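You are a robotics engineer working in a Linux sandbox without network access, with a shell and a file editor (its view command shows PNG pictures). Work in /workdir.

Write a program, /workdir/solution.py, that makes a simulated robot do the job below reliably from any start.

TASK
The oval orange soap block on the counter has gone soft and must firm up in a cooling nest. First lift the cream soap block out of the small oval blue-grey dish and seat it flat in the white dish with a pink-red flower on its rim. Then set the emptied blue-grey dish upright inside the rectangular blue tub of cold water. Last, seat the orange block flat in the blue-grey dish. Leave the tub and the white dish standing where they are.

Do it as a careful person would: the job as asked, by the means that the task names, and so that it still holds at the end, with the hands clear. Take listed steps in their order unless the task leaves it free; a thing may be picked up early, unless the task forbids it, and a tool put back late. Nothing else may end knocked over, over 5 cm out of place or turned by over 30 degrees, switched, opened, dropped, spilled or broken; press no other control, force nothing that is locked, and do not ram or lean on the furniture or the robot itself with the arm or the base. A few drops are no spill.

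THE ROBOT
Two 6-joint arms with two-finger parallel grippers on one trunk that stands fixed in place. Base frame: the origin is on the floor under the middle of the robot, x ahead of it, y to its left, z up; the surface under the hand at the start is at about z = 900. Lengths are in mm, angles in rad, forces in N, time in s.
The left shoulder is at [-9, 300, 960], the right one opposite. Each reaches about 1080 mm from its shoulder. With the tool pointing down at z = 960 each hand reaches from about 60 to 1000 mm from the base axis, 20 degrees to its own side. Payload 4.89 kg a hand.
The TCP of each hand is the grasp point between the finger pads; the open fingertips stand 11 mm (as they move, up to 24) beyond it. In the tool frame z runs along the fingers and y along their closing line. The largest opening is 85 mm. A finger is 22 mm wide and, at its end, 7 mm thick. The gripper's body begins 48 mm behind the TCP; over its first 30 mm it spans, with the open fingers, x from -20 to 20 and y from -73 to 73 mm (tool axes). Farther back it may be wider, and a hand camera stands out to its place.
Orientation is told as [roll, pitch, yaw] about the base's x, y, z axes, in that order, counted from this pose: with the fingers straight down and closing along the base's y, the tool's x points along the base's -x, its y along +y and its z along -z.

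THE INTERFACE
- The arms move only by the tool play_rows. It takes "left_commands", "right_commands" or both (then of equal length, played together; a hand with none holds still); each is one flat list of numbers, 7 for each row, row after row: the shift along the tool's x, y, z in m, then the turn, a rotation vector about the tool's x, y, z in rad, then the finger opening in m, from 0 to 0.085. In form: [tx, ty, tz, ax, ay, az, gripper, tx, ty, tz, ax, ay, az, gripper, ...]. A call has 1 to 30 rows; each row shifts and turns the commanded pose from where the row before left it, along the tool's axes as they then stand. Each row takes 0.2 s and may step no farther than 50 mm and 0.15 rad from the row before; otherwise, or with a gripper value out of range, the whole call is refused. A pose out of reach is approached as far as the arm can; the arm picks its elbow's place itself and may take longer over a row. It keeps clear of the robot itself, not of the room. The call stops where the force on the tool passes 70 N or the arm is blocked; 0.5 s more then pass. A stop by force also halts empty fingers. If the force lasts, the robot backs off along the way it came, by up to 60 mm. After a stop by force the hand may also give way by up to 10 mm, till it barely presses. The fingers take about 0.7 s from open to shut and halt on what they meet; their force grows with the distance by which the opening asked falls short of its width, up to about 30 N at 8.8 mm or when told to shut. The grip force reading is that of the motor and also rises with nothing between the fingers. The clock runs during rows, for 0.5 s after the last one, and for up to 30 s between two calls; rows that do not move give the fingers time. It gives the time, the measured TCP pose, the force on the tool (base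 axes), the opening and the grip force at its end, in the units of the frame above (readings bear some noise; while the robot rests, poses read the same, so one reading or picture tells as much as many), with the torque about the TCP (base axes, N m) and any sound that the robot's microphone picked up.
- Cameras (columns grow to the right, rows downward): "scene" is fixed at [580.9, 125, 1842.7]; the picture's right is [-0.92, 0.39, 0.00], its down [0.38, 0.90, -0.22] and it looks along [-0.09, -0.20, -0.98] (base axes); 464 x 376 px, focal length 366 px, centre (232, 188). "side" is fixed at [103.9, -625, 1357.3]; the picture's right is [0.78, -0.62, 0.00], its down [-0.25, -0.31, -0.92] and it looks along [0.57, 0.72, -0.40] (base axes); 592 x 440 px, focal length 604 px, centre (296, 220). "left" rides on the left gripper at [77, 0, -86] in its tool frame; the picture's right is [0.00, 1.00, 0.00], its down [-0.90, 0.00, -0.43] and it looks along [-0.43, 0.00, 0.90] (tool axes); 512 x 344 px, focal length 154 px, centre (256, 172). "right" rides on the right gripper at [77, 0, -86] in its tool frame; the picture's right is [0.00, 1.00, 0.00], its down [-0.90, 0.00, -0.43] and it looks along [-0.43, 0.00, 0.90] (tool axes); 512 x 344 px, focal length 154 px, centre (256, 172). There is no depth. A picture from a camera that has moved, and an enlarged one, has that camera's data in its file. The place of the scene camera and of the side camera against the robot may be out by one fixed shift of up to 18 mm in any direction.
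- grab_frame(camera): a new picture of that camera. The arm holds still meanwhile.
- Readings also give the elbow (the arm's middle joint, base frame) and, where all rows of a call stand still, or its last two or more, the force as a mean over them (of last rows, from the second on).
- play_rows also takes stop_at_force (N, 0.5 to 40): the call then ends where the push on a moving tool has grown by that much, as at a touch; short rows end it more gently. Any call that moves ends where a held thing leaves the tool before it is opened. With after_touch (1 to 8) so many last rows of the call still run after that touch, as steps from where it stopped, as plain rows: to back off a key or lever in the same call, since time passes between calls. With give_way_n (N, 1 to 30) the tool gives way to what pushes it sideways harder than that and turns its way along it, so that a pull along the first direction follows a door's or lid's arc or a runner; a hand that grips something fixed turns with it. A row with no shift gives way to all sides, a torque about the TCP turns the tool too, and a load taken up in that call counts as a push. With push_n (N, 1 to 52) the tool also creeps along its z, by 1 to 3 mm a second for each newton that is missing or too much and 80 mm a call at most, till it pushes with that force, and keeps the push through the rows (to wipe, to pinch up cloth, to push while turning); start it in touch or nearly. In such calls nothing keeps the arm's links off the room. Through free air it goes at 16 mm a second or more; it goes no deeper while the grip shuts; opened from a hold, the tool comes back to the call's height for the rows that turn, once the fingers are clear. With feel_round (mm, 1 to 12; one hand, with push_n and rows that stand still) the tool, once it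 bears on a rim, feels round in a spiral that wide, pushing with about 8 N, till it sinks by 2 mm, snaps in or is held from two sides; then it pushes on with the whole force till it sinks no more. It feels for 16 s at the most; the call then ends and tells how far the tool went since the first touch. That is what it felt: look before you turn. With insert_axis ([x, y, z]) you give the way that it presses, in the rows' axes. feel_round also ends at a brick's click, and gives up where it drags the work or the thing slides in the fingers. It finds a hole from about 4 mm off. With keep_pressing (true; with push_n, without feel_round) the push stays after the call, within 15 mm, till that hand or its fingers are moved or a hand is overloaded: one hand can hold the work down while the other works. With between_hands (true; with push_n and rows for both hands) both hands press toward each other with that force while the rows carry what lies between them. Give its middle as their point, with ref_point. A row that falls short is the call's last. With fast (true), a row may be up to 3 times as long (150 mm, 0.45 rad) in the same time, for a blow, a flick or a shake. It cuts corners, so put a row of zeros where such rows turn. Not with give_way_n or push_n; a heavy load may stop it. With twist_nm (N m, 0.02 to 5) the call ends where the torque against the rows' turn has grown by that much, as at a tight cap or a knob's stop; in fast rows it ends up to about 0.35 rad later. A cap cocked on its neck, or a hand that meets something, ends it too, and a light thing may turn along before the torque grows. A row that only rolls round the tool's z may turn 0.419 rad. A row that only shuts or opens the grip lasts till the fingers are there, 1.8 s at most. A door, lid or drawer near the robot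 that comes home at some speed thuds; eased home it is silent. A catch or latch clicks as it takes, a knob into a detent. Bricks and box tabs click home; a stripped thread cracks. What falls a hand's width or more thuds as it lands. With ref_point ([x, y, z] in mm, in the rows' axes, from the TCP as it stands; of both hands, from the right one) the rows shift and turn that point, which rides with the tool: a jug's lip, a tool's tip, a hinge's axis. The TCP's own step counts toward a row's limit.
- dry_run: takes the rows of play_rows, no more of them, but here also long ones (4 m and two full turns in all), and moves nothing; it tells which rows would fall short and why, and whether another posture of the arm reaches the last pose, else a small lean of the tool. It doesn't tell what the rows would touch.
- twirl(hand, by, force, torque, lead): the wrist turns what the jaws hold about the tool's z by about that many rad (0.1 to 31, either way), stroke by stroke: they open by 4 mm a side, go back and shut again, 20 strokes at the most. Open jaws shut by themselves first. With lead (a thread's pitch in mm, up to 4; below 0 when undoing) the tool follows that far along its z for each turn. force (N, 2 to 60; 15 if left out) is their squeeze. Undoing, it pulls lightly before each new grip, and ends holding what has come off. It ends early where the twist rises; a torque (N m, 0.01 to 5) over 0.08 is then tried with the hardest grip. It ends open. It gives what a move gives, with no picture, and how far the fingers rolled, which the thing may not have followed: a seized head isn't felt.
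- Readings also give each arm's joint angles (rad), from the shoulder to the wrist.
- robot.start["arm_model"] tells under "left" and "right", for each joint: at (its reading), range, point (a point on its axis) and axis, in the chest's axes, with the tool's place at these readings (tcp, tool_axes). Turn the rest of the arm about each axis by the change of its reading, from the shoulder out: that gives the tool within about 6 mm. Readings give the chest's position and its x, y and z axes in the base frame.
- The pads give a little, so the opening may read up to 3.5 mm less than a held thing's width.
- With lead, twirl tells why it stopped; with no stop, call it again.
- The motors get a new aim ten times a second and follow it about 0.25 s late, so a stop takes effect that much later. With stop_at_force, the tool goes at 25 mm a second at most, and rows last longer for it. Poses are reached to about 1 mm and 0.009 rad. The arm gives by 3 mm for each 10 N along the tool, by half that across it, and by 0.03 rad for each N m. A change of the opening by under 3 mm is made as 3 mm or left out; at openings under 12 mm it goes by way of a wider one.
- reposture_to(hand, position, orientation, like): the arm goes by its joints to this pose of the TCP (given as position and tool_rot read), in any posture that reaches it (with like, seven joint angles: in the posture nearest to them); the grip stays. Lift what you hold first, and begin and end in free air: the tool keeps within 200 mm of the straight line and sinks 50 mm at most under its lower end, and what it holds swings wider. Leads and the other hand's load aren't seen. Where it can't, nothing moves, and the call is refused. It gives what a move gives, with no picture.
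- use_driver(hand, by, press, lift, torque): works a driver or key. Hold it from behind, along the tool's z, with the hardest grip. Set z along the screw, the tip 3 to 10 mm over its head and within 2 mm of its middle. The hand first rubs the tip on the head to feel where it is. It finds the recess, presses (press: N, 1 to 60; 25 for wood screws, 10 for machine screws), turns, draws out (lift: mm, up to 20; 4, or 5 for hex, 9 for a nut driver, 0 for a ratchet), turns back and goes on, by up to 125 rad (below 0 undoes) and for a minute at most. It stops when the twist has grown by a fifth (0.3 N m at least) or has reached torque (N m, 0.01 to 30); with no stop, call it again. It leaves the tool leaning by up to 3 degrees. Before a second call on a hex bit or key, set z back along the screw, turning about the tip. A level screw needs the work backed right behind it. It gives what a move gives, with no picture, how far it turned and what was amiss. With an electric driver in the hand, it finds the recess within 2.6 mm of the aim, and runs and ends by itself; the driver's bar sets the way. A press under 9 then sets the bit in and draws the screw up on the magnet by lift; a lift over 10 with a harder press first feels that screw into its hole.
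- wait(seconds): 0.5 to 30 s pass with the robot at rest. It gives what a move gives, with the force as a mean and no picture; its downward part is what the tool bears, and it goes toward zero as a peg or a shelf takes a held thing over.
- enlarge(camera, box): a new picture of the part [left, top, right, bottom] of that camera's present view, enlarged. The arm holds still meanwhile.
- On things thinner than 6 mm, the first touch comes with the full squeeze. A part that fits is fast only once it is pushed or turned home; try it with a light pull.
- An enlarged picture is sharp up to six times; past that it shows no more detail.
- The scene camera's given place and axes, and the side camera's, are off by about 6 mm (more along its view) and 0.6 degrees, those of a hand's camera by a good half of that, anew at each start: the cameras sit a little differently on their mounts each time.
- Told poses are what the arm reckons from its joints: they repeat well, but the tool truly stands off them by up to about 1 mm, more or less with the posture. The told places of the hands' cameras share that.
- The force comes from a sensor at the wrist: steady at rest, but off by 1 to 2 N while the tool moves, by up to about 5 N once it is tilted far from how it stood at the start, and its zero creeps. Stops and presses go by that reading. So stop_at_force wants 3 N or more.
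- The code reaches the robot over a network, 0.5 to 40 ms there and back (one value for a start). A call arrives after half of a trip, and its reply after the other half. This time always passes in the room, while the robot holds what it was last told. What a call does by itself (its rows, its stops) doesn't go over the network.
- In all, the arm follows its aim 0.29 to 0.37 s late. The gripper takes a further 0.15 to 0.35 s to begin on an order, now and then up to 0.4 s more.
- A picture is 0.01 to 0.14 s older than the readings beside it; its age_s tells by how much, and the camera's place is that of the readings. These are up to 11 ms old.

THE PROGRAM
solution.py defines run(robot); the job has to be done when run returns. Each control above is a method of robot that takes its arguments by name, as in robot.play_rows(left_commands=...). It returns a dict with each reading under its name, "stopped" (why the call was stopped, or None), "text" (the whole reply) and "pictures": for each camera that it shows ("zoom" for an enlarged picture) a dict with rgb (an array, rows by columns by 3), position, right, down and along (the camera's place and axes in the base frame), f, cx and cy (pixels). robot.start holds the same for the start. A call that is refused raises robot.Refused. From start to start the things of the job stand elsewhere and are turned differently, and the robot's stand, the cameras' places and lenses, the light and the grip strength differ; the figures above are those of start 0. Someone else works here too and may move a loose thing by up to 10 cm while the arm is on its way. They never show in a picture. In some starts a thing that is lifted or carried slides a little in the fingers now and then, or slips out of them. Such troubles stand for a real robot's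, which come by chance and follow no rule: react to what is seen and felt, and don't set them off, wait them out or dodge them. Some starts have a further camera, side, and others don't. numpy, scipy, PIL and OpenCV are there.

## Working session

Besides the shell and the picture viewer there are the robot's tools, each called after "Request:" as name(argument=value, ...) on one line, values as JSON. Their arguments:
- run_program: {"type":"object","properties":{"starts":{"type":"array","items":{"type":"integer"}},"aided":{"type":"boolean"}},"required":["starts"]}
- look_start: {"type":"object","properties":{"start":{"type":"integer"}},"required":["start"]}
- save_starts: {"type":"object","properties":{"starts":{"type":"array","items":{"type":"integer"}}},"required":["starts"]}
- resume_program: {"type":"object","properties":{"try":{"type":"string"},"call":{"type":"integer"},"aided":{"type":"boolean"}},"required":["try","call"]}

Start 0 reads:
time_s: 0.0
left_position: [379.2, 82.0, 1218.3]
left_tool_rot: [0.0, 0.002, -0.002]
left_force: [0.0, 0.0, 0.0]
left_moment: [0.0, 0.0, 0.0]
left_finger_gap: 85.1
left_grasp_force: 0.1
left_joint angles: [0.522, -0.093, 0.0, 1.464, 1.372, 1.571, 0.52]
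left_elbow: [23.0, 433.0, 1383.0]
right_position: [509.1, -235.1, 1150.6]
right_tool_rot: [0.002, -0.002, -0.002]
right_force: [0.0, 0.0, 0.0]
right_moment: [0.0, 0.0, 0.0]
right_finger_gap: 85.1
right_grasp_force: 0.0
right_joint angles: [0.112, -0.059, 0.0, 1.609, 1.552, 1.571, 0.112]
right_elbow: [34.0, -416.0, 1383.9]
chest position: [-0.0, -0.0, 960.0]
chest axes: [[1.0, 0.0, 0.0], [0.0, 1.0, 0.0], [0.0, 0.0, 1.0]]
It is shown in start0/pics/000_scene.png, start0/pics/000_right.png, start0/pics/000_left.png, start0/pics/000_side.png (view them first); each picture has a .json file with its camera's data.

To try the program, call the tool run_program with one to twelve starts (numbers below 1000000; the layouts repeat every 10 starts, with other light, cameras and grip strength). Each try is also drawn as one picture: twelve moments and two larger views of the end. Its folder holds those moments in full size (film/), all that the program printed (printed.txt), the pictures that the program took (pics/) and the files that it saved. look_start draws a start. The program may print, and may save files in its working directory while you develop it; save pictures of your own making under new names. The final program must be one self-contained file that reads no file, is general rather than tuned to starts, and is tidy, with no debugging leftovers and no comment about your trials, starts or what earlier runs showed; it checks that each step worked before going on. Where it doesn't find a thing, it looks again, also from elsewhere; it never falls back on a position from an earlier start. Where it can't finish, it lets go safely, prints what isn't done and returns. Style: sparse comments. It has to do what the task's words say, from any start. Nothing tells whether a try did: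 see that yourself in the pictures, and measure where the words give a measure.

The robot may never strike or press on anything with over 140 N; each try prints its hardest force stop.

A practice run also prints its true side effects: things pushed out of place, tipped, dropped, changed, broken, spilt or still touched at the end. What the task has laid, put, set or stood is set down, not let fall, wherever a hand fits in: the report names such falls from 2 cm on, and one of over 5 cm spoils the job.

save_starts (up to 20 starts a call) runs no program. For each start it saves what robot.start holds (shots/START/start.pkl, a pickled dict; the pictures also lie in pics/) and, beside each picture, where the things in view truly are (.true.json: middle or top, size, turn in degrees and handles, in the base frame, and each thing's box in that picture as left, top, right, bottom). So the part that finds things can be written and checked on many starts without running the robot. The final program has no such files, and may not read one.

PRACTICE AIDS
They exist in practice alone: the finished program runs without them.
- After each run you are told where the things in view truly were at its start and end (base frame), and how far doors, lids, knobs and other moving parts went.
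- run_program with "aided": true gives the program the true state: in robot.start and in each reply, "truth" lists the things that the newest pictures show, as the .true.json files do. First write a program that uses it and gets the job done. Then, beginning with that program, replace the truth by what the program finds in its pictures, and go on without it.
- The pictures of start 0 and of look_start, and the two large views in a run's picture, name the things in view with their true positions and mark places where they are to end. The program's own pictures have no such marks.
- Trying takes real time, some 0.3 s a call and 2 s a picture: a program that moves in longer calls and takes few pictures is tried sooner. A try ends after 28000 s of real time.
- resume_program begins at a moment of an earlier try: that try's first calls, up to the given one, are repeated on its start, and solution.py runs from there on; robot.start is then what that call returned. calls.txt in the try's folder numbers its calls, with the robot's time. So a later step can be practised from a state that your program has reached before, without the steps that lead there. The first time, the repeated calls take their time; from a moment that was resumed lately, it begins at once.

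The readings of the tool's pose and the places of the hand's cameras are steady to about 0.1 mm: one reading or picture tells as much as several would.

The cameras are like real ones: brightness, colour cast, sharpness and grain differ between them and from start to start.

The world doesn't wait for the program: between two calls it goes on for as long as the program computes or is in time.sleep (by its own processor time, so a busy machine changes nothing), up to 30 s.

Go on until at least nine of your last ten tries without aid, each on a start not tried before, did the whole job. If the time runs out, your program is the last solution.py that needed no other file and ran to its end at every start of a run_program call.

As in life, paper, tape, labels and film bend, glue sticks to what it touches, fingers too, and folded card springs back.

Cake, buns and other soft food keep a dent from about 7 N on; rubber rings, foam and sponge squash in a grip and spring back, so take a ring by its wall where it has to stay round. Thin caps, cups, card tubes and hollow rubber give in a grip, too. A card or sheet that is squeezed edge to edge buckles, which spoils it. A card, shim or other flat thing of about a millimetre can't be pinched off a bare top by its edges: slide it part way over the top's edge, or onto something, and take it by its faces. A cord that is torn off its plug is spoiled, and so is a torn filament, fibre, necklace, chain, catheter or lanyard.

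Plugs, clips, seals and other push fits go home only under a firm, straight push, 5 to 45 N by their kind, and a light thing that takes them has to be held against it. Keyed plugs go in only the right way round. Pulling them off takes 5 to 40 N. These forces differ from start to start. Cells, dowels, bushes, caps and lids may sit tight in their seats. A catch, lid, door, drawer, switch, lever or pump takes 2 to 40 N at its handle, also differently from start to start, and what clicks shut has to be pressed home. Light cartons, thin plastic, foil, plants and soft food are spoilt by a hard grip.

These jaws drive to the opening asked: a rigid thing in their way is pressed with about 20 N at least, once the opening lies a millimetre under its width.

```bash
cd /workdir; ls -laR . | head -50; for f in start0/pics/*.json; do echo $f; cat $f; echo; done; nproc; free -g; python3 -V; python3 -c "import numpy, scipy, cv2, PIL; print(numpy.__version__, scipy.__version__, cv2.__version__, PIL.__version__)"
```

```text
.:
total 16
drwxr-xr-x  4 agent agent 4096 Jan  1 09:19 .
drwxr-xr-x 22 root  root  4096 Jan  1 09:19 ..
drwxr-xr-x  2 agent agent 4096 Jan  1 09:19 pics
drwxr-xr-x  3 agent agent 4096 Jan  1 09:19 start0

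./pics:
total 8
drwxr-xr-x 2 agent agent 4096 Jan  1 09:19 .
drwxr-xr-x 4 agent agent 4096 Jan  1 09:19 ..

./start0:
total 12
drwxr-xr-x 3 agent agent 4096 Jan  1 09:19 .
drwxr-xr-x 4 agent agent 4096 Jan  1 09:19 ..
drwxr-xr-x 2 agent agent 4096 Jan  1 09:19 pics

./start0/pics:
total 1224
drwxr-xr-x 2 agent agent   4096 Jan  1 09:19 .
drwxr-xr-x 3 agent agent   4096 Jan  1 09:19 ..
-rw-r--r-- 1 agent agent    192 Jan  1  1970 000_left.json
-rw-r--r-- 1 agent agent 250214 Jan  1  1970 000_left.png
-rw-r--r-- 1 agent agent    190 Jan  1  1970 000_right.json
-rw-r--r-- 1 agent agent 282428 Jan  1  1970 000_right.png
-rw-r--r-- 1 agent agent    195 Jan  1  1970 000_scene.json
-rw-r--r-- 1 agent agent 315990 Jan  1  1970 000_scene.png
-rw-r--r-- 1 agent agent    195 Jan  1  1970 000_side.json
-rw-r--r-- 1 agent agent 368727 Jan  1  1970 000_side.png
start0/pics/000_left.json
{"position": [302.7, 82.4, 1303.7], "right": [0.0014, 1.0, 0.0031], "down": [0.9028, -0.0026, 0.4298], "along": [0.4298, 0.0022, -0.9028], "f": 154.0, "cx": 256.0, "cy": 172.0, "age_s": 0.083}
start0/pics/000_right.json
{"position": [433.1, -234.8, 1236.6], "right": [0.0013, 1.0, 0.004], "down": [0.9019, -0.0029, 0.432], "along": [0.432, 0.003, -0.9019], "f": 154.0, "cx": 256.0, "cy": 172.0, "age_s": 0.063}
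start0/pics/000_scene.json
{"position": [580.9, 125.0, 1842.7], "right": [-0.9229, 0.385, 0.0], "down": [0.3754, 0.8999, -0.2219], "along": [-0.0855, -0.2048, -0.9751], "f": 366.0, "cx": 232.0, "cy": 188.0, "age_s": 0.076}
start0/pics/000_side.json
{"position": [103.9, -625.0, 1357.3], "right": [0.782, -0.6232, 0.0], "down": [-0.2462, -0.309, -0.9186], "along": [0.5725, 0.7184, -0.3951], "f": 604.4, "cx": 296.0, "cy": 220.0, "age_s": 0.073}
2
               total        used        free      shared  buff/cache   available
Mem:               3           0           3           0           0           3
Swap:              0           0           0
Python 3.13.15
2.3.5 1.16.1 4.12.0 12.3.0
```

View /workdir/start0/pics/000_scene.png

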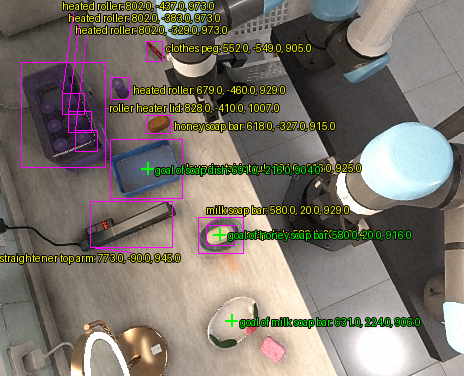

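View /workdir/start0/pics/000_right.png

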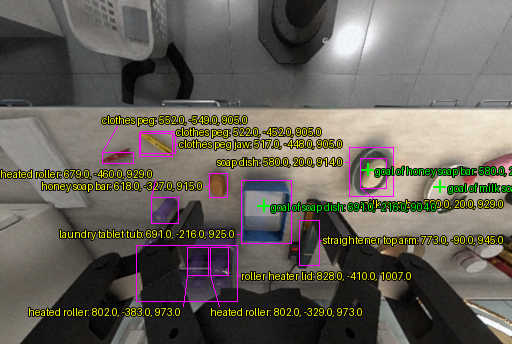

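View /workdir/start0/pics/000_left.png

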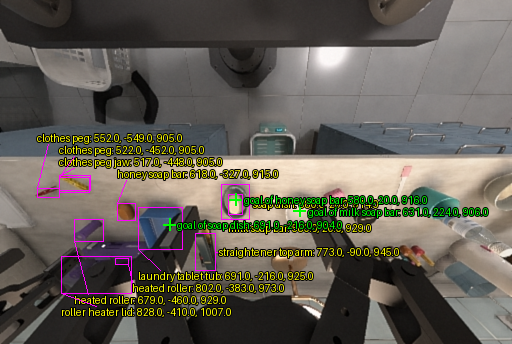

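View /workdir/start0/pics/000_side.png

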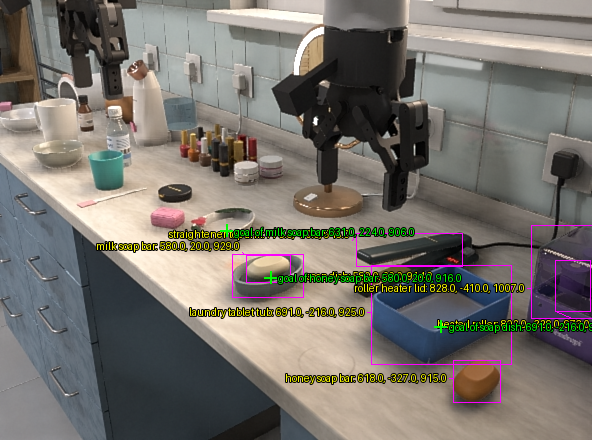

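Request:
save_starts(starts=[0,1,2,3,4,5,6,7,8,9,10,11,12,13,14,15,16,17,18,19])

```text
shots/0: start.pkl, pics/000_scene.true.json, pics/000_right.true.json, pics/000_left.true.json, pics/000_side.true.json
shots/1: start.pkl, pics/000_scene.true.json, pics/000_right.true.json, pics/000_left.true.json, pics/000_side.true.json
shots/2: start.pkl, pics/000_scene.true.json, pics/000_right.true.json, pics/000_left.true.json, pics/000_side.true.json
shots/3: start.pkl, pics/000_scene.true.json, pics/000_right.true.json, pics/000_left.true.json, pics/000_side.true.json
shots/4: start.pkl, pics/000_scene.true.json, pics/000_right.true.json, pics/000_left.true.json, pics/000_side.true.json
shots/5: start.pkl, pics/000_scene.true.json, pics/000_right.true.json, pics/000_left.true.json, pics/000_side.true.json
shots/6: start.pkl, pics/000_scene.true.json, pics/000_right.true.json, pics/000_left.true.json, pics/000_side.true.json
shots/7: start.pkl, pics/000_scene.true.json, pics/000_right.true.json, pics/000_left.true.json, pics/000_side.true.json
shots/8: start.pkl, pics/000_scene.true.json, pics/000_right.true.json, pics/000_left.true.json, pics/000_side.true.json
shots/9: start.pkl, pics/000_scene.true.json, pics/000_right.true.json, pics/000_left.true.json, pics/000_side.true.json
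shots/10: start.pkl, pics/000_scene.true.json, pics/000_right.true.json, pics/000_left.true.json, pics/000_side.true.json
shots/11: start.pkl, pics/000_scene.true.json, pics/000_right.true.json, pics/000_left.true.json, pics/000_side.true.json
shots/12: start.pkl, pics/000_scene.true.json, pics/000_right.true.json, pics/000_left.true.json, pics/000_side.true.json
shots/13: start.pkl, pics/000_scene.true.json, pics/000_right.true.json, pics/000_left.true.json, pics/000_side.true.json
shots/14: start.pkl, pics/000_scene.true.json, pics/000_right.true.json, pics/000_left.true.json, pics/000_side.true.json
shots/15: start.pkl, pics/000_scene.true.json, pics/000_right.true.json, pics/000_left.true.json, pics/000_side.true.json
shots/16: start.pkl, pics/000_scene.true.json, pics/000_right.true.json, pics/000_left.true.json, pics/000_side.true.json
shots/17: start.pkl, pics/000_scene.true.json, pics/000_right.true.json, pics/000_left.true.json, pics/000_side.true.json
shots/18: start.pkl, pics/000_scene.true.json, pics/000_right.true.json, pics/000_left.true.json, pics/000_side.true.json
shots/19: start.pkl, pics/000_scene.true.json, pics/000_right.true.json, pics/000_left.true.json, pics/000_side.true.json
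```

```bash
cd /workdir; ls shots/0 shots/0/pics; cat shots/0/pics/000_scene.true.json; echo; python3 -c "
import pickle
d=pickle.load(open('shots/0/start.pkl','rb'))
for k,v in d.items():
    if k=='pictures':
        for c,p in v.items(): print(c,{a:(b.shape if a=='rgb' else b) for a,b in p.items()})
    else: print(k,v)
"
```

```text
shots/0:
pics
start.pkl

shots/0/pics:
000_left.json
000_left.png
000_left.true.json
000_right.json
000_right.png
000_right.true.json
000_scene.json
000_scene.png
000_scene.true.json
000_side.json
000_side.png
000_side.true.json
{"time_s": 0.0, "things": [{"name": "milk soap bar", "centre": [580.0, 20.0, 929.0], "size": [70.0, 40.0, 26.0], "yaw": 178.0, "tilt": 0, "foot_top_z": [916.0, 942.0], "box": [206, 225, 234, 245]}, {"name": "flower dish", "top": [631.0, 224.0, 906.0], "size": [55.0, 85.0], "yaw": 108.0}, {"name": "soap dish", "centre": [580.0, 20.0, 914.0], "size": [82.0, 113.0, 29.0], "yaw": 90.0, "tilt": 0, "foot_top_z": [900.0, 929.0], "box": [198, 217, 243, 253]}, {"name": "tablet tub", "top": [691.0, -216.0, 904.0], "size": [152.0, 102.0], "yaw": 177.0}, {"name": "honey soap bar", "centre": [618.0, -327.0, 915.0], "size": [64.0, 39.0, 30.0], "yaw": 4.0, "tilt": 0, "foot_top_z": [900.0, 930.0], "box": [147, 115, 170, 133]}, {"name": "grey dish", "top": [580.0, 20.0, 916.0], "size": [53.0, 77.0], "yaw": 90.0}, {"name": "laundry tablet tub", "centre": [691.0, -216.0, 925.0], "size": [160.0, 110.0, 50.0], "yaw": 177.0, "tilt": 0, "foot_top_z": [900.0, 950.0], "box": [110, 139, 182, 198]}, {"name": "clothes peg jaw", "centre": [517.0, -448.0, 905.0], "handles": [[533.0, -423.0, 905.0]], "moves": "turns", "axis": [0.0, 0.0, -1.0], "pivot": [520.0, -448.0, 905.0], "now": -0.0, "shut_open": [0.0, 11.0]}, {"name": "clothes peg", "centre":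 [522.0, -452.0, 905.0], "size": [72.0, 6.0, 10.0], "yaw": -130.0, "tilt": 0, "foot_top_z": [900.0, 910.0]}, {"name": "heated roller", "centre": [802.0, -329.0, 973.0], "size": [34.0, 32.0, 58.0], "yaw": -90.0, "tilt": 0, "foot_top_z": [944.0, 1002.0], "box": [75, 130, 97, 151]}, {"name": "heated roller", "centre": [679.0, -460.0, 929.0], "size": [34.0, 32.0, 58.0], "yaw": -90.0, "tilt": 0, "foot_top_z": [900.0, 958.0], "box": [111, 77, 129, 99]}, {"name": "straightener top arm", "centre": [773.0, -90.0, 945.0], "handles": [[792.0, -90.0, 950.0]], "moves": "turns", "axis": [0.0, 1.0, 0.0], "pivot": [889.0, -90.0, 926.0], "now": 9.0, "shut_open": [0.0, 9.0], "box": [90, 201, 172, 247]}, {"name": "heated roller", "centre": [802.0, -383.0, 973.0], "size": [34.0, 32.0, 58.0], "yaw": -90.0, "tilt": 0, "foot_top_z": [944.0, 1002.0], "box": [68, 111, 91, 132]}, {"name": "roller heater lid", "centre": [828.0, -410.0, 1007.0], "handles": [[754.0, -410.0, 972.0]], "moves": "turns", "axis": [0.0, 1.0, 0.0], "pivot": [896.0, -410.0, 963.0], "now": -0.0, "shut_open": [0.0, 100.0], "box": [21, 62, 105, 167]}, {"name": "heated roller", "centre": [802.0, -437.0, 973.0], "size": [34.0, 32.0, 58.0], "yaw": -90.0, "tilt": 0, "foot_top_z": [944.0, 1002.0], "box": [62, 93, 84, 114]}, {"name": "clothes peg", "centre": [552.0, -549.0, 905.0], "size": [72.0, 6.0, 10.0], "yaw": -70.0, "tilt": 0, "foot_top_z": [900.0, 910.0], "box": [146, 41, 162, 61]}]}
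stopped None
text time_s: 0.0
left_position: [379.2, 82.0, 1218.3]
left_tool_rot: [0.0, 0.002, -0.002]
left_force: [0.0, 0.0, 0.0]
left_moment: [0.0, 0.0, 0.0]
left_finger_gap: 85.1
left_grasp_force: 0.1
left_joint angles: [0.522, -0.093, 0.0, 1.464, 1.372, 1.571, 0.52]
left_elbow: [23.0, 433.0, 1383.0]
right_position: [509.1, -235.1, 1150.6]
right_tool_rot: [0.002, -0.002, -0.002]
right_force: [0.0, 0.0, 0.0]
right_moment: [0.0, 0.0, 0.0]
right_finger_gap: 85.1
right_grasp_force: 0.0
right_joint angles: [0.112, -0.059, 0.0, 1.609, 1.552, 1.571, 0.112]
right_elbow: [34.0, -416.0, 1383.9]
chest position: [-0.0, -0.0, 960.0]
chest axes: [[1.0, 0.0, 0.0], [0.0, 1.0, 0.0], [0.0, 0.0, 1.0]]
time_s 0.0
left_position [379.2, 82.0, 1218.3]
left_tool_rot [0.0, 0.002, -0.002]
left_force [0.0, 0.0, 0.0]
left_moment [0.0, 0.0, 0.0]
left_finger_gap 85.1
left_grasp_force 0.1
left_joint angles [0.522, -0.093, 0.0, 1.464, 1.372, 1.571, 0.52]
left_elbow [23.0, 433.0, 1383.0]
right_position [509.1, -235.1, 1150.6]
right_tool_rot [0.002, -0.002, -0.002]
right_force [0.0, 0.0, 0.0]
right_moment [0.0, 0.0, 0.0]
right_finger_gap 85.1
right_grasp_force 0.0
right_joint angles [0.112, -0.059, 0.0, 1.609, 1.552, 1.571, 0.112]
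right_elbow [34.0, -416.0, 1383.9]
chest position [-0.0, -0.0, 960.0]
chest axes [[1.0, 0.0, 0.0], [0.0, 1.0, 0.0], [0.0, 0.0, 1.0]]
scene {'position': array([ 580.9,  125. , 1842.7]), 'right': array([-0.9229,  0.385 ,  0.    ]), 'down': array([ 0.3754,  0.8999, -0.2219]), 'along': array([-0.0855, -0.2048, -0.9751]), 'f': 366.0, 'cx': 232.0, 'cy': 188.0, 'age_s': 0.076, 'rgb': (376, 464, 3)}
right {'position': array([ 433.1, -234.8, 1236.6]), 'right': array([0.0013, 1.    , 0.004 ]), 'down': array([ 0.9019, -0.0029,  0.432 ]), 'along': array([ 0.432 ,  0.003 , -0.9019]), 'f': 154.0, 'cx': 256.0, 'cy': 172.0, 'age_s': 0.063, 'rgb': (344, 512, 3)}
left {'position': array([ 302.7,   82.4, 1303.7]), 'right': array([0.0014, 1.    , 0.0031]), 'down': array([ 0.9028, -0.0026,  0.4298]), 'along': array([ 0.4298,  0.0022, -0.9028]), 'f': 154.0, 'cx': 256.0, 'cy': 172.0, 'age_s': 0.083, 'rgb': (344, 512, 3)}
side {'position': array([ 103.9, -625. , 1357.3]), 'right': array([ 0.782 , -0.6232,  0.    ]), 'down': array([-0.2462, -0.309 , -0.9186]), 'along': array([ 0.5725,  0.7184, -0.3951]), 'f': 604.4, 'cx': 296.0, 'cy': 220.0, 'age_s': 0.073, 'rgb': (440, 592, 3)}
arm_model {'left': {'at': [0.52133, -0.09198, 0.0, 1.46398, 1.37096, 1.57045, 0.52028], 'range': [[-2.96706, 2.96706], [-1.65806, 1.95477], [0.0, 0.0], [0.03491, 2.86234], [-1.15192, 4.76475], [-2.96706, 2.96706], [-3.05433, 3.05433]], 'point': [[60.0, 420.0, 0.0], [-8.7, 300.3, 0.0], [-8.7, 300.3, 0.0], [22.7, 433.4, 423.2], [355.9, 242.0, 500.6], [292.7, 131.8, 500.6], [379.3, 82.1, 400.5]], 'axis': [[0.0, 0.0, -1.0], [0.498, 0.8671, 0.0], [0.0, 0.0, 0.0], [0.498, 0.8671, 0.0], [-0.498, -0.8671, 0.0], [0.8671, -0.498, -0.0011], [0.0011, -0.0003, 1.0]], 'slides': [False, False, False, False, False, False, False], 'tcp':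 [379.1, 82.1, 258.4], 'tool_axes': [[-1.0, 0.0011, 0.0011], [0.0011, 1.0, 0.0003], [-0.0011, 0.0003, -1.0]]}, 'right': {'at': [0.11083, -0.05986, 0.0, 1.60989, 1.55125, 1.56992, 0.1117], 'range': [[-2.96706, 2.96706], [-1.65806, 1.95477], [0.0, 0.0], [0.03491, 2.86234], [-1.15192, 4.76475], [-2.96706, 2.96706], [-3.05433, 3.05433]], 'point': [[60.0, -420.0, 0.0], [44.7, -282.8, 0.0], [44.7, -282.8, 0.0], [34.0, -415.9, 424.2], [423.5, -372.5, 432.4], [409.4, -246.3, 432.4], [508.9, -235.1, 332.5]], 'axis': [[0.0, 0.0, 1.0], [-0.1106, 0.9939, 0.0], [0.0, 0.0, 0.0], [-0.1106, 0.9939, 0.0], [0.1106, -0.9939, 0.0], [-0.9939, -0.1106, -0.0012], [0.0011, 0.001, -1.0]], 'slides': [False, False, False, False, False, False, False], 'tcp': [509.1, -235.0, 190.5], 'tool_axes': [[-1.0, 0.0009, -0.0011], [0.0009, 1.0, 0.001], [0.0011, 0.001, -1.0]]}}
```

```bash
cd /workdir; mkdir -p tools out; cat > tools/summ.py <<'E'
import pickle, json, glob, sys, os
for s in sorted(map(int,os.listdir('shots'))):
    if len(sys.argv)>1 and not (int(sys.argv[1])<=s<int(sys.argv[2])): continue
    d=pickle.load(open(f'shots/{s}/start.pkl','rb'))
    things={}
    for f in glob.glob(f'shots/{s}/pics/*.true.json'):
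        for t in json.load(open(f))['things']: things[t['name']]=t
    print('==',s,list(d['pictures']), 'L',d['left_position'],d['left_tool_rot'],'R',d['right_position'],d['right_tool_rot'],d['chest position'])
    p=d['pictures']['scene']; print('   scene',p['position'],p['along'],p['f'],p['rgb'].shape, 'hand', d['pictures']['left']['f'],d['pictures']['left']['rgb'].shape)
    for n in ['milk soap bar','honey soap bar','soap dish','grey dish','flower dish','laundry tablet tub','tablet tub']:
        t=things.get(n)
        if t: print('   ',n,t.get('centre',t.get('top')),t['size'],t['yaw'],t.get('foot_top_z',''))
        else: print('   ',n,'MISSING')
    print('    others',[k for k in things if k not in ['milk soap bar','honey soap bar','soap dish','grey dish','flower dish','laundry tablet tub','tablet tub']])
E
python3 tools/summ.py
```

```text
== 0 ['scene', 'right', 'left', 'side'] L [379.2, 82.0, 1218.3] [0.0, 0.002, -0.002] R [509.1, -235.1, 1150.6] [0.002, -0.002, -0.002] [-0.0, -0.0, 960.0]
   scene [ 580.9  125.  1842.7] [-0.0855 -0.2048 -0.9751] 366.0 (376, 464, 3) hand 154.0 (344, 512, 3)
    milk soap bar [580.0, 20.0, 929.0] [70.0, 40.0, 26.0] 178.0 [916.0, 942.0]
    honey soap bar [618.0, -327.0, 915.0] [64.0, 39.0, 30.0] 4.0 [900.0, 930.0]
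    soap dish [580.0, 20.0, 914.0] [82.0, 113.0, 29.0] 90.0 [900.0, 929.0]
    grey dish [580.0, 20.0, 916.0] [53.0, 77.0] 90.0 
    flower dish [631.0, 224.0, 906.0] [55.0, 85.0] 108.0 
    laundry tablet tub [691.0, -216.0, 925.0] [160.0, 110.0, 50.0] 177.0 [900.0, 950.0]
    tablet tub [691.0, -216.0, 904.0] [152.0, 102.0] 177.0 
    others ['clothes peg jaw', 'clothes peg', 'heated roller', 'straightener top arm', 'roller heater lid']
== 1 ['scene', 'right', 'left', 'side'] L [545.3, 307.0, 1160.4] [0.0, 0.0, 0.0] R [449.0, -153.5, 1228.1] [0.0, 0.0, 0.0] [-0.0, 0.0, 960.2]
   scene [ 458.7   51.  1898.4] [-0.0554 -0.0626 -0.9965] 423.0 (376, 464, 3) hand 154.0 (344, 512, 3)
    milk soap bar [530.0, 120.0, 929.0] [70.0, 40.0, 26.0] 178.0 [916.0, 942.0]
    honey soap bar [590.0, -262.0, 915.0] [64.0, 39.0, 30.0] 128.0 [900.0, 930.0]
    soap dish [530.0, 120.0, 914.0] [82.0, 113.0, 29.0] 90.0 [900.0, 929.0]
    grey dish [530.0, 120.0, 916.0] [53.0, 77.0] 90.0 
    flower dish [451.0, 261.0, 906.0] [55.0, 85.0] -29.0 
    laundry tablet tub [511.0, -135.0, 925.0] [160.0, 110.0, 50.0] -175.0 [900.0, 950.0]
    tablet tub [511.0, -135.0, 904.0] [152.0, 102.0] -175.0 
    others ['make-up sponge', 'flowered soap dish', 'make-up mirror head', 'make-up mirror switch', 'face powder compact lid', 'face powder compact', 'make-up mirror', 'clothes peg jaw', 'clothes peg']
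== 2 ['scene', 'right', 'left', 'side'] L [552.4, 265.1, 1205.8] [0.0, 0.0, -0.001] R [494.8, -263.8, 1183.7] [0.0, 0.0, 0.0] [0.0, -0.1, 959.9]
   scene [1.2540e+02 2.0000e+00 2.2173e+03] [ 0.2334 -0.0067 -0.9724] 516.5 (376, 464, 3) hand 154.0 (344, 512, 3)
    milk soap bar [480.0, 70.0, 929.0] [70.0, 40.0, 26.0] 178.0 [916.0, 942.0]
    honey soap bar [495.0, -298.0, 915.0] [64.0, 39.0, 30.0] -121.0 [900.0, 930.0]
    soap dish [480.0, 70.0, 914.0] [82.0, 113.0, 29.0] 90.0 [900.0, 929.0]
    grey dish [480.0, 70.0, 916.0] [53.0, 77.0] 90.0 
    flower dish [581.0, 299.0, 906.0] [55.0, 85.0] -151.0 
    laundry tablet tub [451.0, -148.0, 925.0] [160.0, 110.0, 50.0] 10.0 [900.0, 950.0]
    tablet tub [451.0, -148.0, 904.0] [152.0, 102.0] 10.0 
    others ['make-up mirror head', 'heated roller', 'flowered soap dish', 'roller heater lid', 'clothes peg jaw', 'clothes peg']
== 3 ['scene', 'right', 'left', 'side'] L [506.9, 239.9, 1176.9] [0.0, -0.002, -0.002] R [568.6, -223.2, 1158.4] [0.0, 0.0, 0.0] [-0.0, 0.1, 960.0]
   scene [ 584.1  117.4 1858.3] [-0.061  -0.1251 -0.9903] 349.2 (376, 464, 3) hand 154.0 (344, 512, 3)
    milk soap bar [580.0, 70.0, 929.0] [70.0, 40.0, 26.0] 178.0 [916.0, 942.0]
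    honey soap bar [642.0, -260.0, 915.0] [64.0, 39.0, 30.0] -12.0 [900.0, 930.0]
    soap dish [580.0, 70.0, 914.0] [82.0, 113.0, 29.0] 90.0 [900.0, 929.0]
    grey dish [580.0, 70.0, 916.0] [53.0, 77.0] 90.0 
    flower dish [641.0, 284.0, 906.0] [55.0, 85.0] 91.0 
    laundry tablet tub [698.0, -162.0, 925.0] [160.0, 110.0, 50.0] -3.0 [900.0, 950.0]
    tablet tub [698.0, -162.0, 904.0] [152.0, 102.0] -3.0 
    others ['make-up sponge', 'flowered soap dish', 'heated roller', 'clothes peg jaw', 'clothes peg', 'roller heater lid']
== 4 ['scene', 'right', 'left', 'side'] L [457.4, 126.7, 1228.0] [0.0, 0.0, 0.0] R [512.4, -227.1, 1226.4] [0.0, 0.0, 0.0] [0.0, -0.1, 960.1]
   scene [ 285.9 -222.4 1884.2] [ 0.1672  0.2168 -0.9618] 291.1 (376, 464, 3) hand 154.0 (344, 512, 3)
    milk soap bar [530.0, 20.0, 929.0] [70.0, 40.0, 26.0] 178.0 [916.0, 942.0]
    honey soap bar [430.0, -347.0, 915.0] [64.0, 39.0, 30.0] -10.0 [900.0, 930.0]
    soap dish [530.0, 20.0, 914.0] [82.0, 113.0, 29.0] 90.0 [900.0, 929.0]
    grey dish [530.0, 20.0, 916.0] [53.0, 77.0] 90.0 
    flower dish [638.0, 293.0, 906.0] [55.0, 85.0] 113.0 
    laundry tablet tub [490.0, -126.0, 925.0] [160.0, 110.0, 50.0] -91.0 [900.0, 950.0]
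    tablet tub [490.0, -126.0, 904.0] [152.0, 102.0] -91.0 
    others ['heated roller', 'make-up sponge', 'straightener top arm', 'make-up mirror head', 'roller heater lid', 'clothes peg jaw', 'clothes peg']
== 5 ['scene', 'right', 'left', 'side'] L [463.4, 100.8, 1216.1] [0.0, 0.0, 0.0] R [508.4, -235.8, 1231.2] [0.0, 0.0, 0.0] [-0.2, -0.1, 960.1]
   scene [ 474.6 -201.7 1892.8] [-0.0707  0.133  -0.9886] 339.0 (376, 464, 3) hand 154.0 (344, 512, 3)
    milk soap bar [480.0, 20.0, 929.0] [70.0, 40.0, 26.0] 178.0 [916.0, 942.0]
    honey soap bar [505.0, -403.0, 915.0] [64.0, 39.0, 30.0] -105.0 [900.0, 930.0]
    soap dish [480.0, 20.0, 914.0] [82.0, 113.0, 29.0] 90.0 [900.0, 929.0]
    grey dish [480.0, 20.0, 916.0] [53.0, 77.0] 90.0 
    flower dish [563.0, 210.0, 906.0] [55.0, 85.0] -61.0 
    laundry tablet tub [438.0, -140.0, 925.0] [160.0, 110.0, 50.0] -87.0 [900.0, 950.0]
    tablet tub [438.0, -140.0, 904.0] [152.0, 102.0] -87.0 
    others ['make-up mirror head', 'heated roller', 'flowered soap dish', 'roller heater lid', 'straightener top arm', 'make-up sponge']
== 6 ['scene', 'right', 'left', 'side'] L [523.1, 201.0, 1143.4] [0.0, 0.001, 0.0] R [486.4, -277.6, 1226.7] [0.0, 0.0, 0.0] [0.0, -0.0, 960.0]
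   scene [ 755.8    6.6 1843.3] [-0.3526 -0.0945 -0.931 ] 454.7 (376, 464, 3) hand 154.0 (344, 512, 3)
    milk soap bar [530.0, 70.0, 929.0] [70.0, 40.0, 26.0] 178.0 [916.0, 942.0]
    honey soap bar [638.0, -308.0, 915.0] [64.0, 39.0, 30.0] 170.0 [900.0, 930.0]
    soap dish [530.0, 70.0, 914.0] [82.0, 113.0, 29.0] 90.0 [900.0, 929.0]
    grey dish [530.0, 70.0, 916.0] [53.0, 77.0] 90.0 
    flower dish [614.0, 217.0, 906.0] [55.0, 85.0] 39.0 
    laundry tablet tub [477.0, -114.0, 925.0] [160.0, 110.0, 50.0] 119.0 [900.0, 950.0]
    tablet tub [477.0, -114.0, 904.0] [152.0, 102.0] 119.0 
    others ['flowered soap dish', 'make-up sponge', 'make-up mirror head', 'make-up mirror switch', 'clothes peg jaw', 'clothes peg', 'heated roller', 'make-up mirror']
== 7 ['scene', 'right', 'left', 'side'] L [618.2, 329.3, 1151.8] [-0.002, 0.0, 0.0] R [622.2, -290.8, 1129.8] [0.0, 0.0, 0.002] [-0.1, 0.1, 960.1]
   scene [ 279.6 -170.3 1811.8] [ 0.3101  0.1909 -0.9313] 440.5 (376, 464, 3) hand 154.0 (344, 512, 3)
    milk soap bar [580.0, 70.0, 929.0] [70.0, 40.0, 26.0] 178.0 [916.0, 942.0]
    honey soap bar [593.0, -218.0, 915.0] [64.0, 39.0, 30.0] -45.0 [900.0, 930.0]
    soap dish [580.0, 70.0, 914.0] [82.0, 113.0, 29.0] 90.0 [900.0, 929.0]
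    grey dish [580.0, 70.0, 916.0] [53.0, 77.0] 90.0 
    flower dish [625.0, 211.0, 906.0] [55.0, 85.0] 47.0 
    laundry tablet tub MISSING
    tablet tub [500.0, -79.0, 904.0] [152.0, 102.0] 99.0 
    others ['heated roller', 'make-up sponge', 'roller heater lid', 'make-up mirror head', 'clothes peg', 'clothes peg jaw', 'flowered soap dish']
== 8 ['scene', 'right', 'left', 'side'] L [497.6, 258.1, 1199.5] [0.0, 0.0, 0.0] R [531.1, -179.6, 1196.3] [0.0, 0.0, 0.0] [0.1, -0.0, 960.1]
   scene [ 243.   123.8 1867.3] [ 0.1412 -0.1103 -0.9838] 388.9 (376, 464, 3) hand 154.0 (344, 512, 3)
    milk soap bar [480.0, 120.0, 929.0] [70.0, 40.0, 26.0] 178.0 [916.0, 942.0]
    honey soap bar [548.0, -221.0, 915.0] [64.0, 39.0, 30.0] 12.0 [900.0, 930.0]
    soap dish [480.0, 120.0, 914.0] [82.0, 113.0, 29.0] 90.0 [900.0, 929.0]
    grey dish [480.0, 120.0, 916.0] [53.0, 77.0] 90.0 
    flower dish [438.0, 316.0, 906.0] [55.0, 85.0] -82.0 
    laundry tablet tub [441.0, -32.0, 925.0] [160.0, 110.0, 50.0] -56.0 [900.0, 950.0]
    tablet tub [441.0, -32.0, 904.0] [152.0, 102.0] -56.0 
    others ['make-up mirror head', 'heated roller', 'roller heater lid', 'flowered soap dish', 'make-up sponge']
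== 9 ['scene', 'right', 'left', 'side'] L [525.3, 193.5, 1186.0] [0.002, -0.003, -0.004] R [529.1, -186.9, 1172.7] [0.0, -0.002, -0.002] [0.1, -0.0, 960.0]
   scene [ 737.3 -111.1 1870.3] [-0.2343  0.1014 -0.9669] 426.6 (376, 464, 3) hand 154.0 (344, 512, 3)
    milk soap bar [580.0, 70.0, 929.0] [70.0, 40.0, 26.0] 178.0 [916.0, 942.0]
    honey soap bar [670.0, -330.0, 915.0] [64.0, 39.0, 30.0] -11.0 [900.0, 930.0]
    soap dish [580.0, 70.0, 914.0] [82.0, 113.0, 29.0] 90.0 [900.0, 929.0]
    grey dish [580.0, 70.0, 916.0] [53.0, 77.0] 90.0 
    flower dish [682.0, 236.0, 906.0] [55.0, 85.0] 43.0 
    laundry tablet tub [526.0, -106.0, 925.0] [160.0, 110.0, 50.0] 34.0 [900.0, 950.0]
    tablet tub [526.0, -106.0, 904.0] [152.0, 102.0] 34.0 
    others ['flowered soap dish', 'make-up sponge', 'clothes peg jaw', 'clothes peg', 'heated roller', 'make-up mirror head', 'straightener top arm']
== 10 ['scene', 'right', 'left', 'side'] L [463.0, 103.1, 1200.8] [0.0, 0.0, 0.0] R [438.8, -180.4, 1229.9] [0.0, -0.002, 0.0] [0.0, 0.3, 959.8]
   scene [ 572.5 -232.1 1837.9] [-0.0742  0.1922 -0.9785] 384.5 (376, 464, 3) hand 154.0 (344, 512, 3)
    milk soap bar [580.0, 20.0, 929.0] [70.0, 40.0, 26.0] 178.0 [916.0, 942.0]
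    honey soap bar [618.0, -327.0, 915.0] [64.0, 39.0, 30.0] 4.0 [900.0, 930.0]
    soap dish [580.0, 20.0, 914.0] [82.0, 113.0, 29.0] 90.0 [900.0, 929.0]
    grey dish [580.0, 20.0, 916.0] [53.0, 77.0] 90.0 
    flower dish [631.0, 224.0, 906.0] [55.0, 85.0] 108.0 
    laundry tablet tub [691.0, -216.0, 925.0] [160.0, 110.0, 50.0] 177.0 [900.0, 950.0]
    tablet tub [691.0, -216.0, 904.0] [152.0, 102.0] 177.0 
    others ['flowered soap dish', 'make-up sponge', 'make-up mirror head', 'clothes peg jaw', 'clothes peg', 'straightener top arm']
== 11 ['scene', 'right', 'left', 'side'] L [494.9, 263.5, 1173.2] [0.0, -0.004, -0.002] R [506.0, -242.8, 1199.8] [-0.009, 0.0, 0.002] [-0.0, 0.0, 960.0]
   scene [ 454.4  -66.7 1896.6] [-0.0608  0.0644 -0.9961] 341.8 (376, 464, 3) hand 154.0 (344, 512, 3)
    milk soap bar [530.0, 120.0, 929.0] [70.0, 40.0, 26.0] 178.0 [916.0, 942.0]
    honey soap bar [590.0, -262.0, 915.0] [64.0, 39.0, 30.0] 128.0 [900.0, 930.0]
    soap dish [530.0, 120.0, 914.0] [82.0, 113.0, 29.0] 90.0 [900.0, 929.0]
    grey dish [530.0, 120.0, 916.0] [53.0, 77.0] 90.0 
    flower dish [451.0, 261.0, 906.0] [55.0, 85.0] -29.0 
    laundry tablet tub [511.0, -135.0, 925.0] [160.0, 110.0, 50.0] -175.0 [900.0, 950.0]
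    tablet tub [511.0, -135.0, 904.0] [152.0, 102.0] -175.0 
    others ['flowered soap dish', 'make-up sponge', 'clothes peg jaw', 'clothes peg', 'heated roller', 'make-up mirror head', 'roller heater lid']
== 12 ['scene', 'right', 'left', 'side'] L [450.1, 149.3, 1212.3] [0.0, 0.0, -0.002] R [494.2, -265.0, 1152.0] [0.0, 0.0, 0.0] [-0.1, -0.2, 960.0]
   scene [ 592.7   19.9 1883.4] [-0.2395  0.0103 -0.9709] 438.0 (376, 464, 3) hand 154.0 (344, 512, 3)
    milk soap bar [480.0, 70.0, 929.0] [70.0, 40.0, 26.0] 178.0 [916.0, 942.0]
    honey soap bar [495.0, -298.0, 915.0] [64.0, 39.0, 30.0] -121.0 [900.0, 930.0]
    soap dish [480.0, 70.0, 914.0] [82.0, 113.0, 29.0] 90.0 [900.0, 929.0]
    grey dish [480.0, 70.0, 916.0] [53.0, 77.0] 90.0 
    flower dish [581.0, 299.0, 906.0] [55.0, 85.0] -151.0 
    laundry tablet tub [451.0, -148.0, 925.0] [160.0, 110.0, 50.0] 10.0 [900.0, 950.0]
    tablet tub [451.0, -148.0, 904.0] [152.0, 102.0] 10.0 
    others ['heated roller', 'clothes peg jaw', 'roller heater lid', 'clothes peg']
== 13 ['scene', 'right', 'left', 'side'] L [518.2, 214.0, 1194.7] [0.0, 0.0, 0.0] R [442.8, -170.5, 1225.3] [0.002, -0.003, 0.002] [0.0, 0.1, 960.0]
   scene [ 640.8 -260.7 1811.5] [-0.1615  0.3129 -0.936 ] 362.2 (376, 464, 3) hand 154.0 (344, 512, 3)
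    milk soap bar [580.0, 70.0, 929.0] [70.0, 40.0, 26.0] 178.0 [916.0, 942.0]
    honey soap bar [642.0, -260.0, 915.0] [64.0, 39.0, 30.0] -12.0 [900.0, 930.0]
    soap dish [580.0, 70.0, 914.0] [82.0, 113.0, 29.0] 90.0 [900.0, 929.0]
    grey dish [580.0, 70.0, 916.0] [53.0, 77.0] 90.0 
    flower dish [641.0, 284.0, 906.0] [55.0, 85.0] 91.0 
    laundry tablet tub [698.0, -162.0, 925.0] [160.0, 110.0, 50.0] -3.0 [900.0, 950.0]
    tablet tub [698.0, -162.0, 904.0] [152.0, 102.0] -3.0 
    others ['flowered soap dish', 'make-up sponge', 'make-up mirror head', 'clothes peg jaw', 'clothes peg', 'make-up mirror switch', 'face powder compact lid', 'face powder compact', 'straightener top arm']
== 14 ['scene', 'right', 'left', 'side'] L [509.3, 234.0, 1164.7] [0.0, 0.0, 0.0] R [439.1, -180.1, 1235.8] [0.0, -0.003, -0.002] [-0.1, -0.0, 960.0]
   scene [ 641.7  -84.9 1894.2] [-0.2413  0.12   -0.963 ] 387.5 (376, 464, 3) hand 154.0 (344, 512, 3)
    milk soap bar [530.0, 20.0, 929.0] [70.0, 40.0, 26.0] 178.0 [916.0, 942.0]
    honey soap bar [430.0, -347.0, 915.0] [64.0, 39.0, 30.0] -10.0 [900.0, 930.0]
    soap dish [530.0, 20.0, 914.0] [82.0, 113.0, 29.0] 90.0 [900.0, 929.0]
    grey dish [530.0, 20.0, 916.0] [53.0, 77.0] 90.0 
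    flower dish [638.0, 293.0, 906.0] [55.0, 85.0] 113.0 
    laundry tablet tub [490.0, -126.0, 925.0] [160.0, 110.0, 50.0] -91.0 [900.0, 950.0]
    tablet tub [490.0, -126.0, 904.0] [152.0, 102.0] -91.0 
    others ['make-up sponge', 'flowered soap dish', 'make-up mirror head', 'face powder compact lid', 'face powder compact', 'make-up mirror switch', 'mask spatula', 'make-up mirror', 'day cream jar lid']
== 15 ['scene', 'right', 'left', 'side'] L [457.5, 124.9, 1197.7] [-0.002, 0.0, 0.0] R [471.6, -302.6, 1153.6] [0.0, 0.0, 0.0] [-0.1, 0.1, 960.0]
   scene [ 701.8 -156.6 1844.3] [-0.3512  0.1081 -0.93  ] 405.8 (376, 464, 3) hand 154.0 (344, 512, 3)
    milk soap bar [480.0, 20.0, 929.0] [70.0, 40.0, 26.0] 178.0 [916.0, 942.0]
    honey soap bar [505.0, -403.0, 915.0] [64.0, 39.0, 30.0] -105.0 [900.0, 930.0]
    soap dish [480.0, 20.0, 914.0] [82.0, 113.0, 29.0] 90.0 [900.0, 929.0]
    grey dish [480.0, 20.0, 916.0] [53.0, 77.0] 90.0 
    flower dish [563.0, 210.0, 906.0] [55.0, 85.0] -61.0 
    laundry tablet tub [438.0, -140.0, 925.0] [160.0, 110.0, 50.0] -87.0 [900.0, 950.0]
    tablet tub [438.0, -140.0, 904.0] [152.0, 102.0] -87.0 
    others ['clothes peg jaw', 'heated roller', 'clothes peg', 'roller heater lid', 'flowered soap dish', 'make-up mirror head']
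== 16 ['scene', 'right', 'left', 'side'] L [452.0, 143.2, 1221.9] [0.0, 0.0, 0.0] R [569.2, -225.1, 1142.8] [0.0, -0.002, 0.0] [0.1, -0.1, 960.0]
   scene [ 569.6 -255.4 1863.3] [-0.1054  0.2377 -0.9656] 377.0 (376, 464, 3) hand 154.0 (344, 512, 3)
    milk soap bar [530.0, 70.0, 929.0] [70.0, 40.0, 26.0] 178.0 [916.0, 942.0]
    honey soap bar [638.0, -308.0, 915.0] [64.0, 39.0, 30.0] 170.0 [900.0, 930.0]
    soap dish [530.0, 70.0, 914.0] [82.0, 113.0, 29.0] 90.0 [900.0, 929.0]
    grey dish [530.0, 70.0, 916.0] [53.0, 77.0] 90.0 
    flower dish [614.0, 217.0, 906.0] [55.0, 85.0] 39.0 
    laundry tablet tub [477.0, -114.0, 925.0] [160.0, 110.0, 50.0] 119.0 [900.0, 950.0]
    tablet tub [477.0, -114.0, 904.0] [152.0, 102.0] 119.0 
    others ['heated roller', 'roller heater lid', 'clothes peg jaw', 'straightener top arm']
== 17 ['scene', 'right', 'left', 'side'] L [514.5, 222.8, 1167.9] [0.0, 0.0, 0.0] R [453.9, -137.9, 1202.1] [0.0, -0.001, 0.002] [-0.1, 0.1, 960.0]
   scene [ 546.7  -99.4 1829.6] [-0.0573  0.1441 -0.9879] 411.7 (376, 464, 3) hand 154.0 (344, 512, 3)
    milk soap bar [580.0, 70.0, 929.0] [70.0, 40.0, 26.0] 178.0 [916.0, 942.0]
    honey soap bar [593.0, -218.0, 915.0] [64.0, 39.0, 30.0] -45.0 [900.0, 930.0]
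    soap dish [580.0, 70.0, 914.0] [82.0, 113.0, 29.0] 90.0 [900.0, 929.0]
    grey dish [580.0, 70.0, 916.0] [53.0, 77.0] 90.0 
    flower dish [625.0, 211.0, 906.0] [55.0, 85.0] 47.0 
    laundry tablet tub [500.0, -79.0, 925.0] [160.0, 110.0, 50.0] 98.0 [900.0, 950.0]
    tablet tub [500.0, -79.0, 904.0] [152.0, 102.0] 98.0 
    others ['flowered soap dish', 'make-up sponge', 'make-up mirror head', 'face powder compact lid', 'make-up mirror switch', 'face powder compact', 'clothes peg jaw', 'clothes peg', 'straightener top arm']
== 18 ['scene', 'right', 'left', 'side'] L [510.0, 232.0, 1204.4] [0.0, 0.0, 0.0] R [456.6, -129.4, 1216.3] [0.0, -0.002, 0.0] [-0.2, 0.0, 960.0]
   scene [ 585.9 -110.4 1843. ] [-0.2542  0.1626 -0.9534] 381.1 (376, 464, 3) hand 154.0 (344, 512, 3)
    milk soap bar [480.0, 120.0, 929.0] [70.0, 40.0, 26.0] 178.0 [916.0, 942.0]
    honey soap bar [548.0, -221.0, 915.0] [64.0, 39.0, 30.0] 12.0 [900.0, 930.0]
    soap dish [480.0, 120.0, 914.0] [82.0, 113.0, 29.0] 90.0 [900.0, 929.0]
    grey dish [480.0, 120.0, 916.0] [53.0, 77.0] 90.0 
    flower dish [438.0, 316.0, 906.0] [55.0, 85.0] -82.0 
    laundry tablet tub [441.0, -32.0, 925.0] [160.0, 110.0, 50.0] -56.0 [900.0, 950.0]
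    tablet tub [441.0, -32.0, 904.0] [152.0, 102.0] -56.0 
    others ['make-up mirror head', 'flowered soap dish', 'make-up sponge', 'heated roller', 'make-up mirror switch', 'straightener top arm', 'clothes peg jaw', 'clothes peg']
== 19 ['scene', 'right', 'left', 'side'] L [432.5, 194.6, 1235.3] [-0.002, 0.0, 0.002] R [526.2, -193.3, 1203.4] [0.0, 0.0, 0.0] [0.1, -0.0, 960.0]
   scene [ 637.7  135.5 1878.8] [-0.0715 -0.167  -0.9834] 384.9 (376, 464, 3) hand 154.0 (344, 512, 3)
    milk soap bar [580.0, 70.0, 929.0] [70.0, 40.0, 26.0] 178.0 [916.0, 942.0]
    honey soap bar [670.0, -330.0, 915.0] [64.0, 39.0, 30.0] -11.0 [900.0, 930.0]
    soap dish [580.0, 70.0, 914.0] [82.0, 113.0, 29.0] 90.0 [900.0, 929.0]
    grey dish [580.0, 70.0, 916.0] [53.0, 77.0] 90.0 
    flower dish [682.0, 236.0, 906.0] [55.0, 85.0] 43.0 
    laundry tablet tub [526.0, -106.0, 925.0] [160.0, 110.0, 50.0] 34.0 [900.0, 950.0]
    tablet tub [526.0, -106.0, 904.0] [152.0, 102.0] 34.0 
    others ['clothes peg jaw', 'clothes peg', 'heated roller', 'straightener top arm', 'make-up sponge', 'roller heater lid']
```

```bash
cd /workdir; cat > tools/mont.py <<'E'
import pickle, sys, numpy as np, cv2
def mont(ims, cols, path, scale=1):
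    h=max(i.shape[0] for i in ims); w=max(i.shape[1] for i in ims)
    rows=(len(ims)+cols-1)//cols
    M=np.zeros((rows*h,cols*w,3),np.uint8)
    for k,i in enumerate(ims):
        M[k//cols*h:k//cols*h+i.shape[0],k%cols*w:k%cols*w+i.shape[1]]=i
    if scale!=1: M=cv2.resize(M,None,fx=scale,fy=scale,interpolation=cv2.INTER_CUBIC)
    cv2.imwrite(path,M[...,::-1])
if __name__=='__main__':
    cam=sys.argv[1]; ims=[]
    for s in sys.argv[4:]:
        d=pickle.load(open(f'shots/{s}/start.pkl','rb'))
        im=d['pictures'][cam]['rgb'].copy(); cv2.putText(im,s,(5,20),0,0.7,(255,0,0),2); ims.append(im)
    mont(ims,int(sys.argv[3]),sys.argv[2])
E
python3 tools/mont.py scene out/m1.png 3 0 1 2 3 4 5;python3 tools/mont.py scene out/m2.png 3 6 7 8 9 10 11
```

```text
(no output)
```

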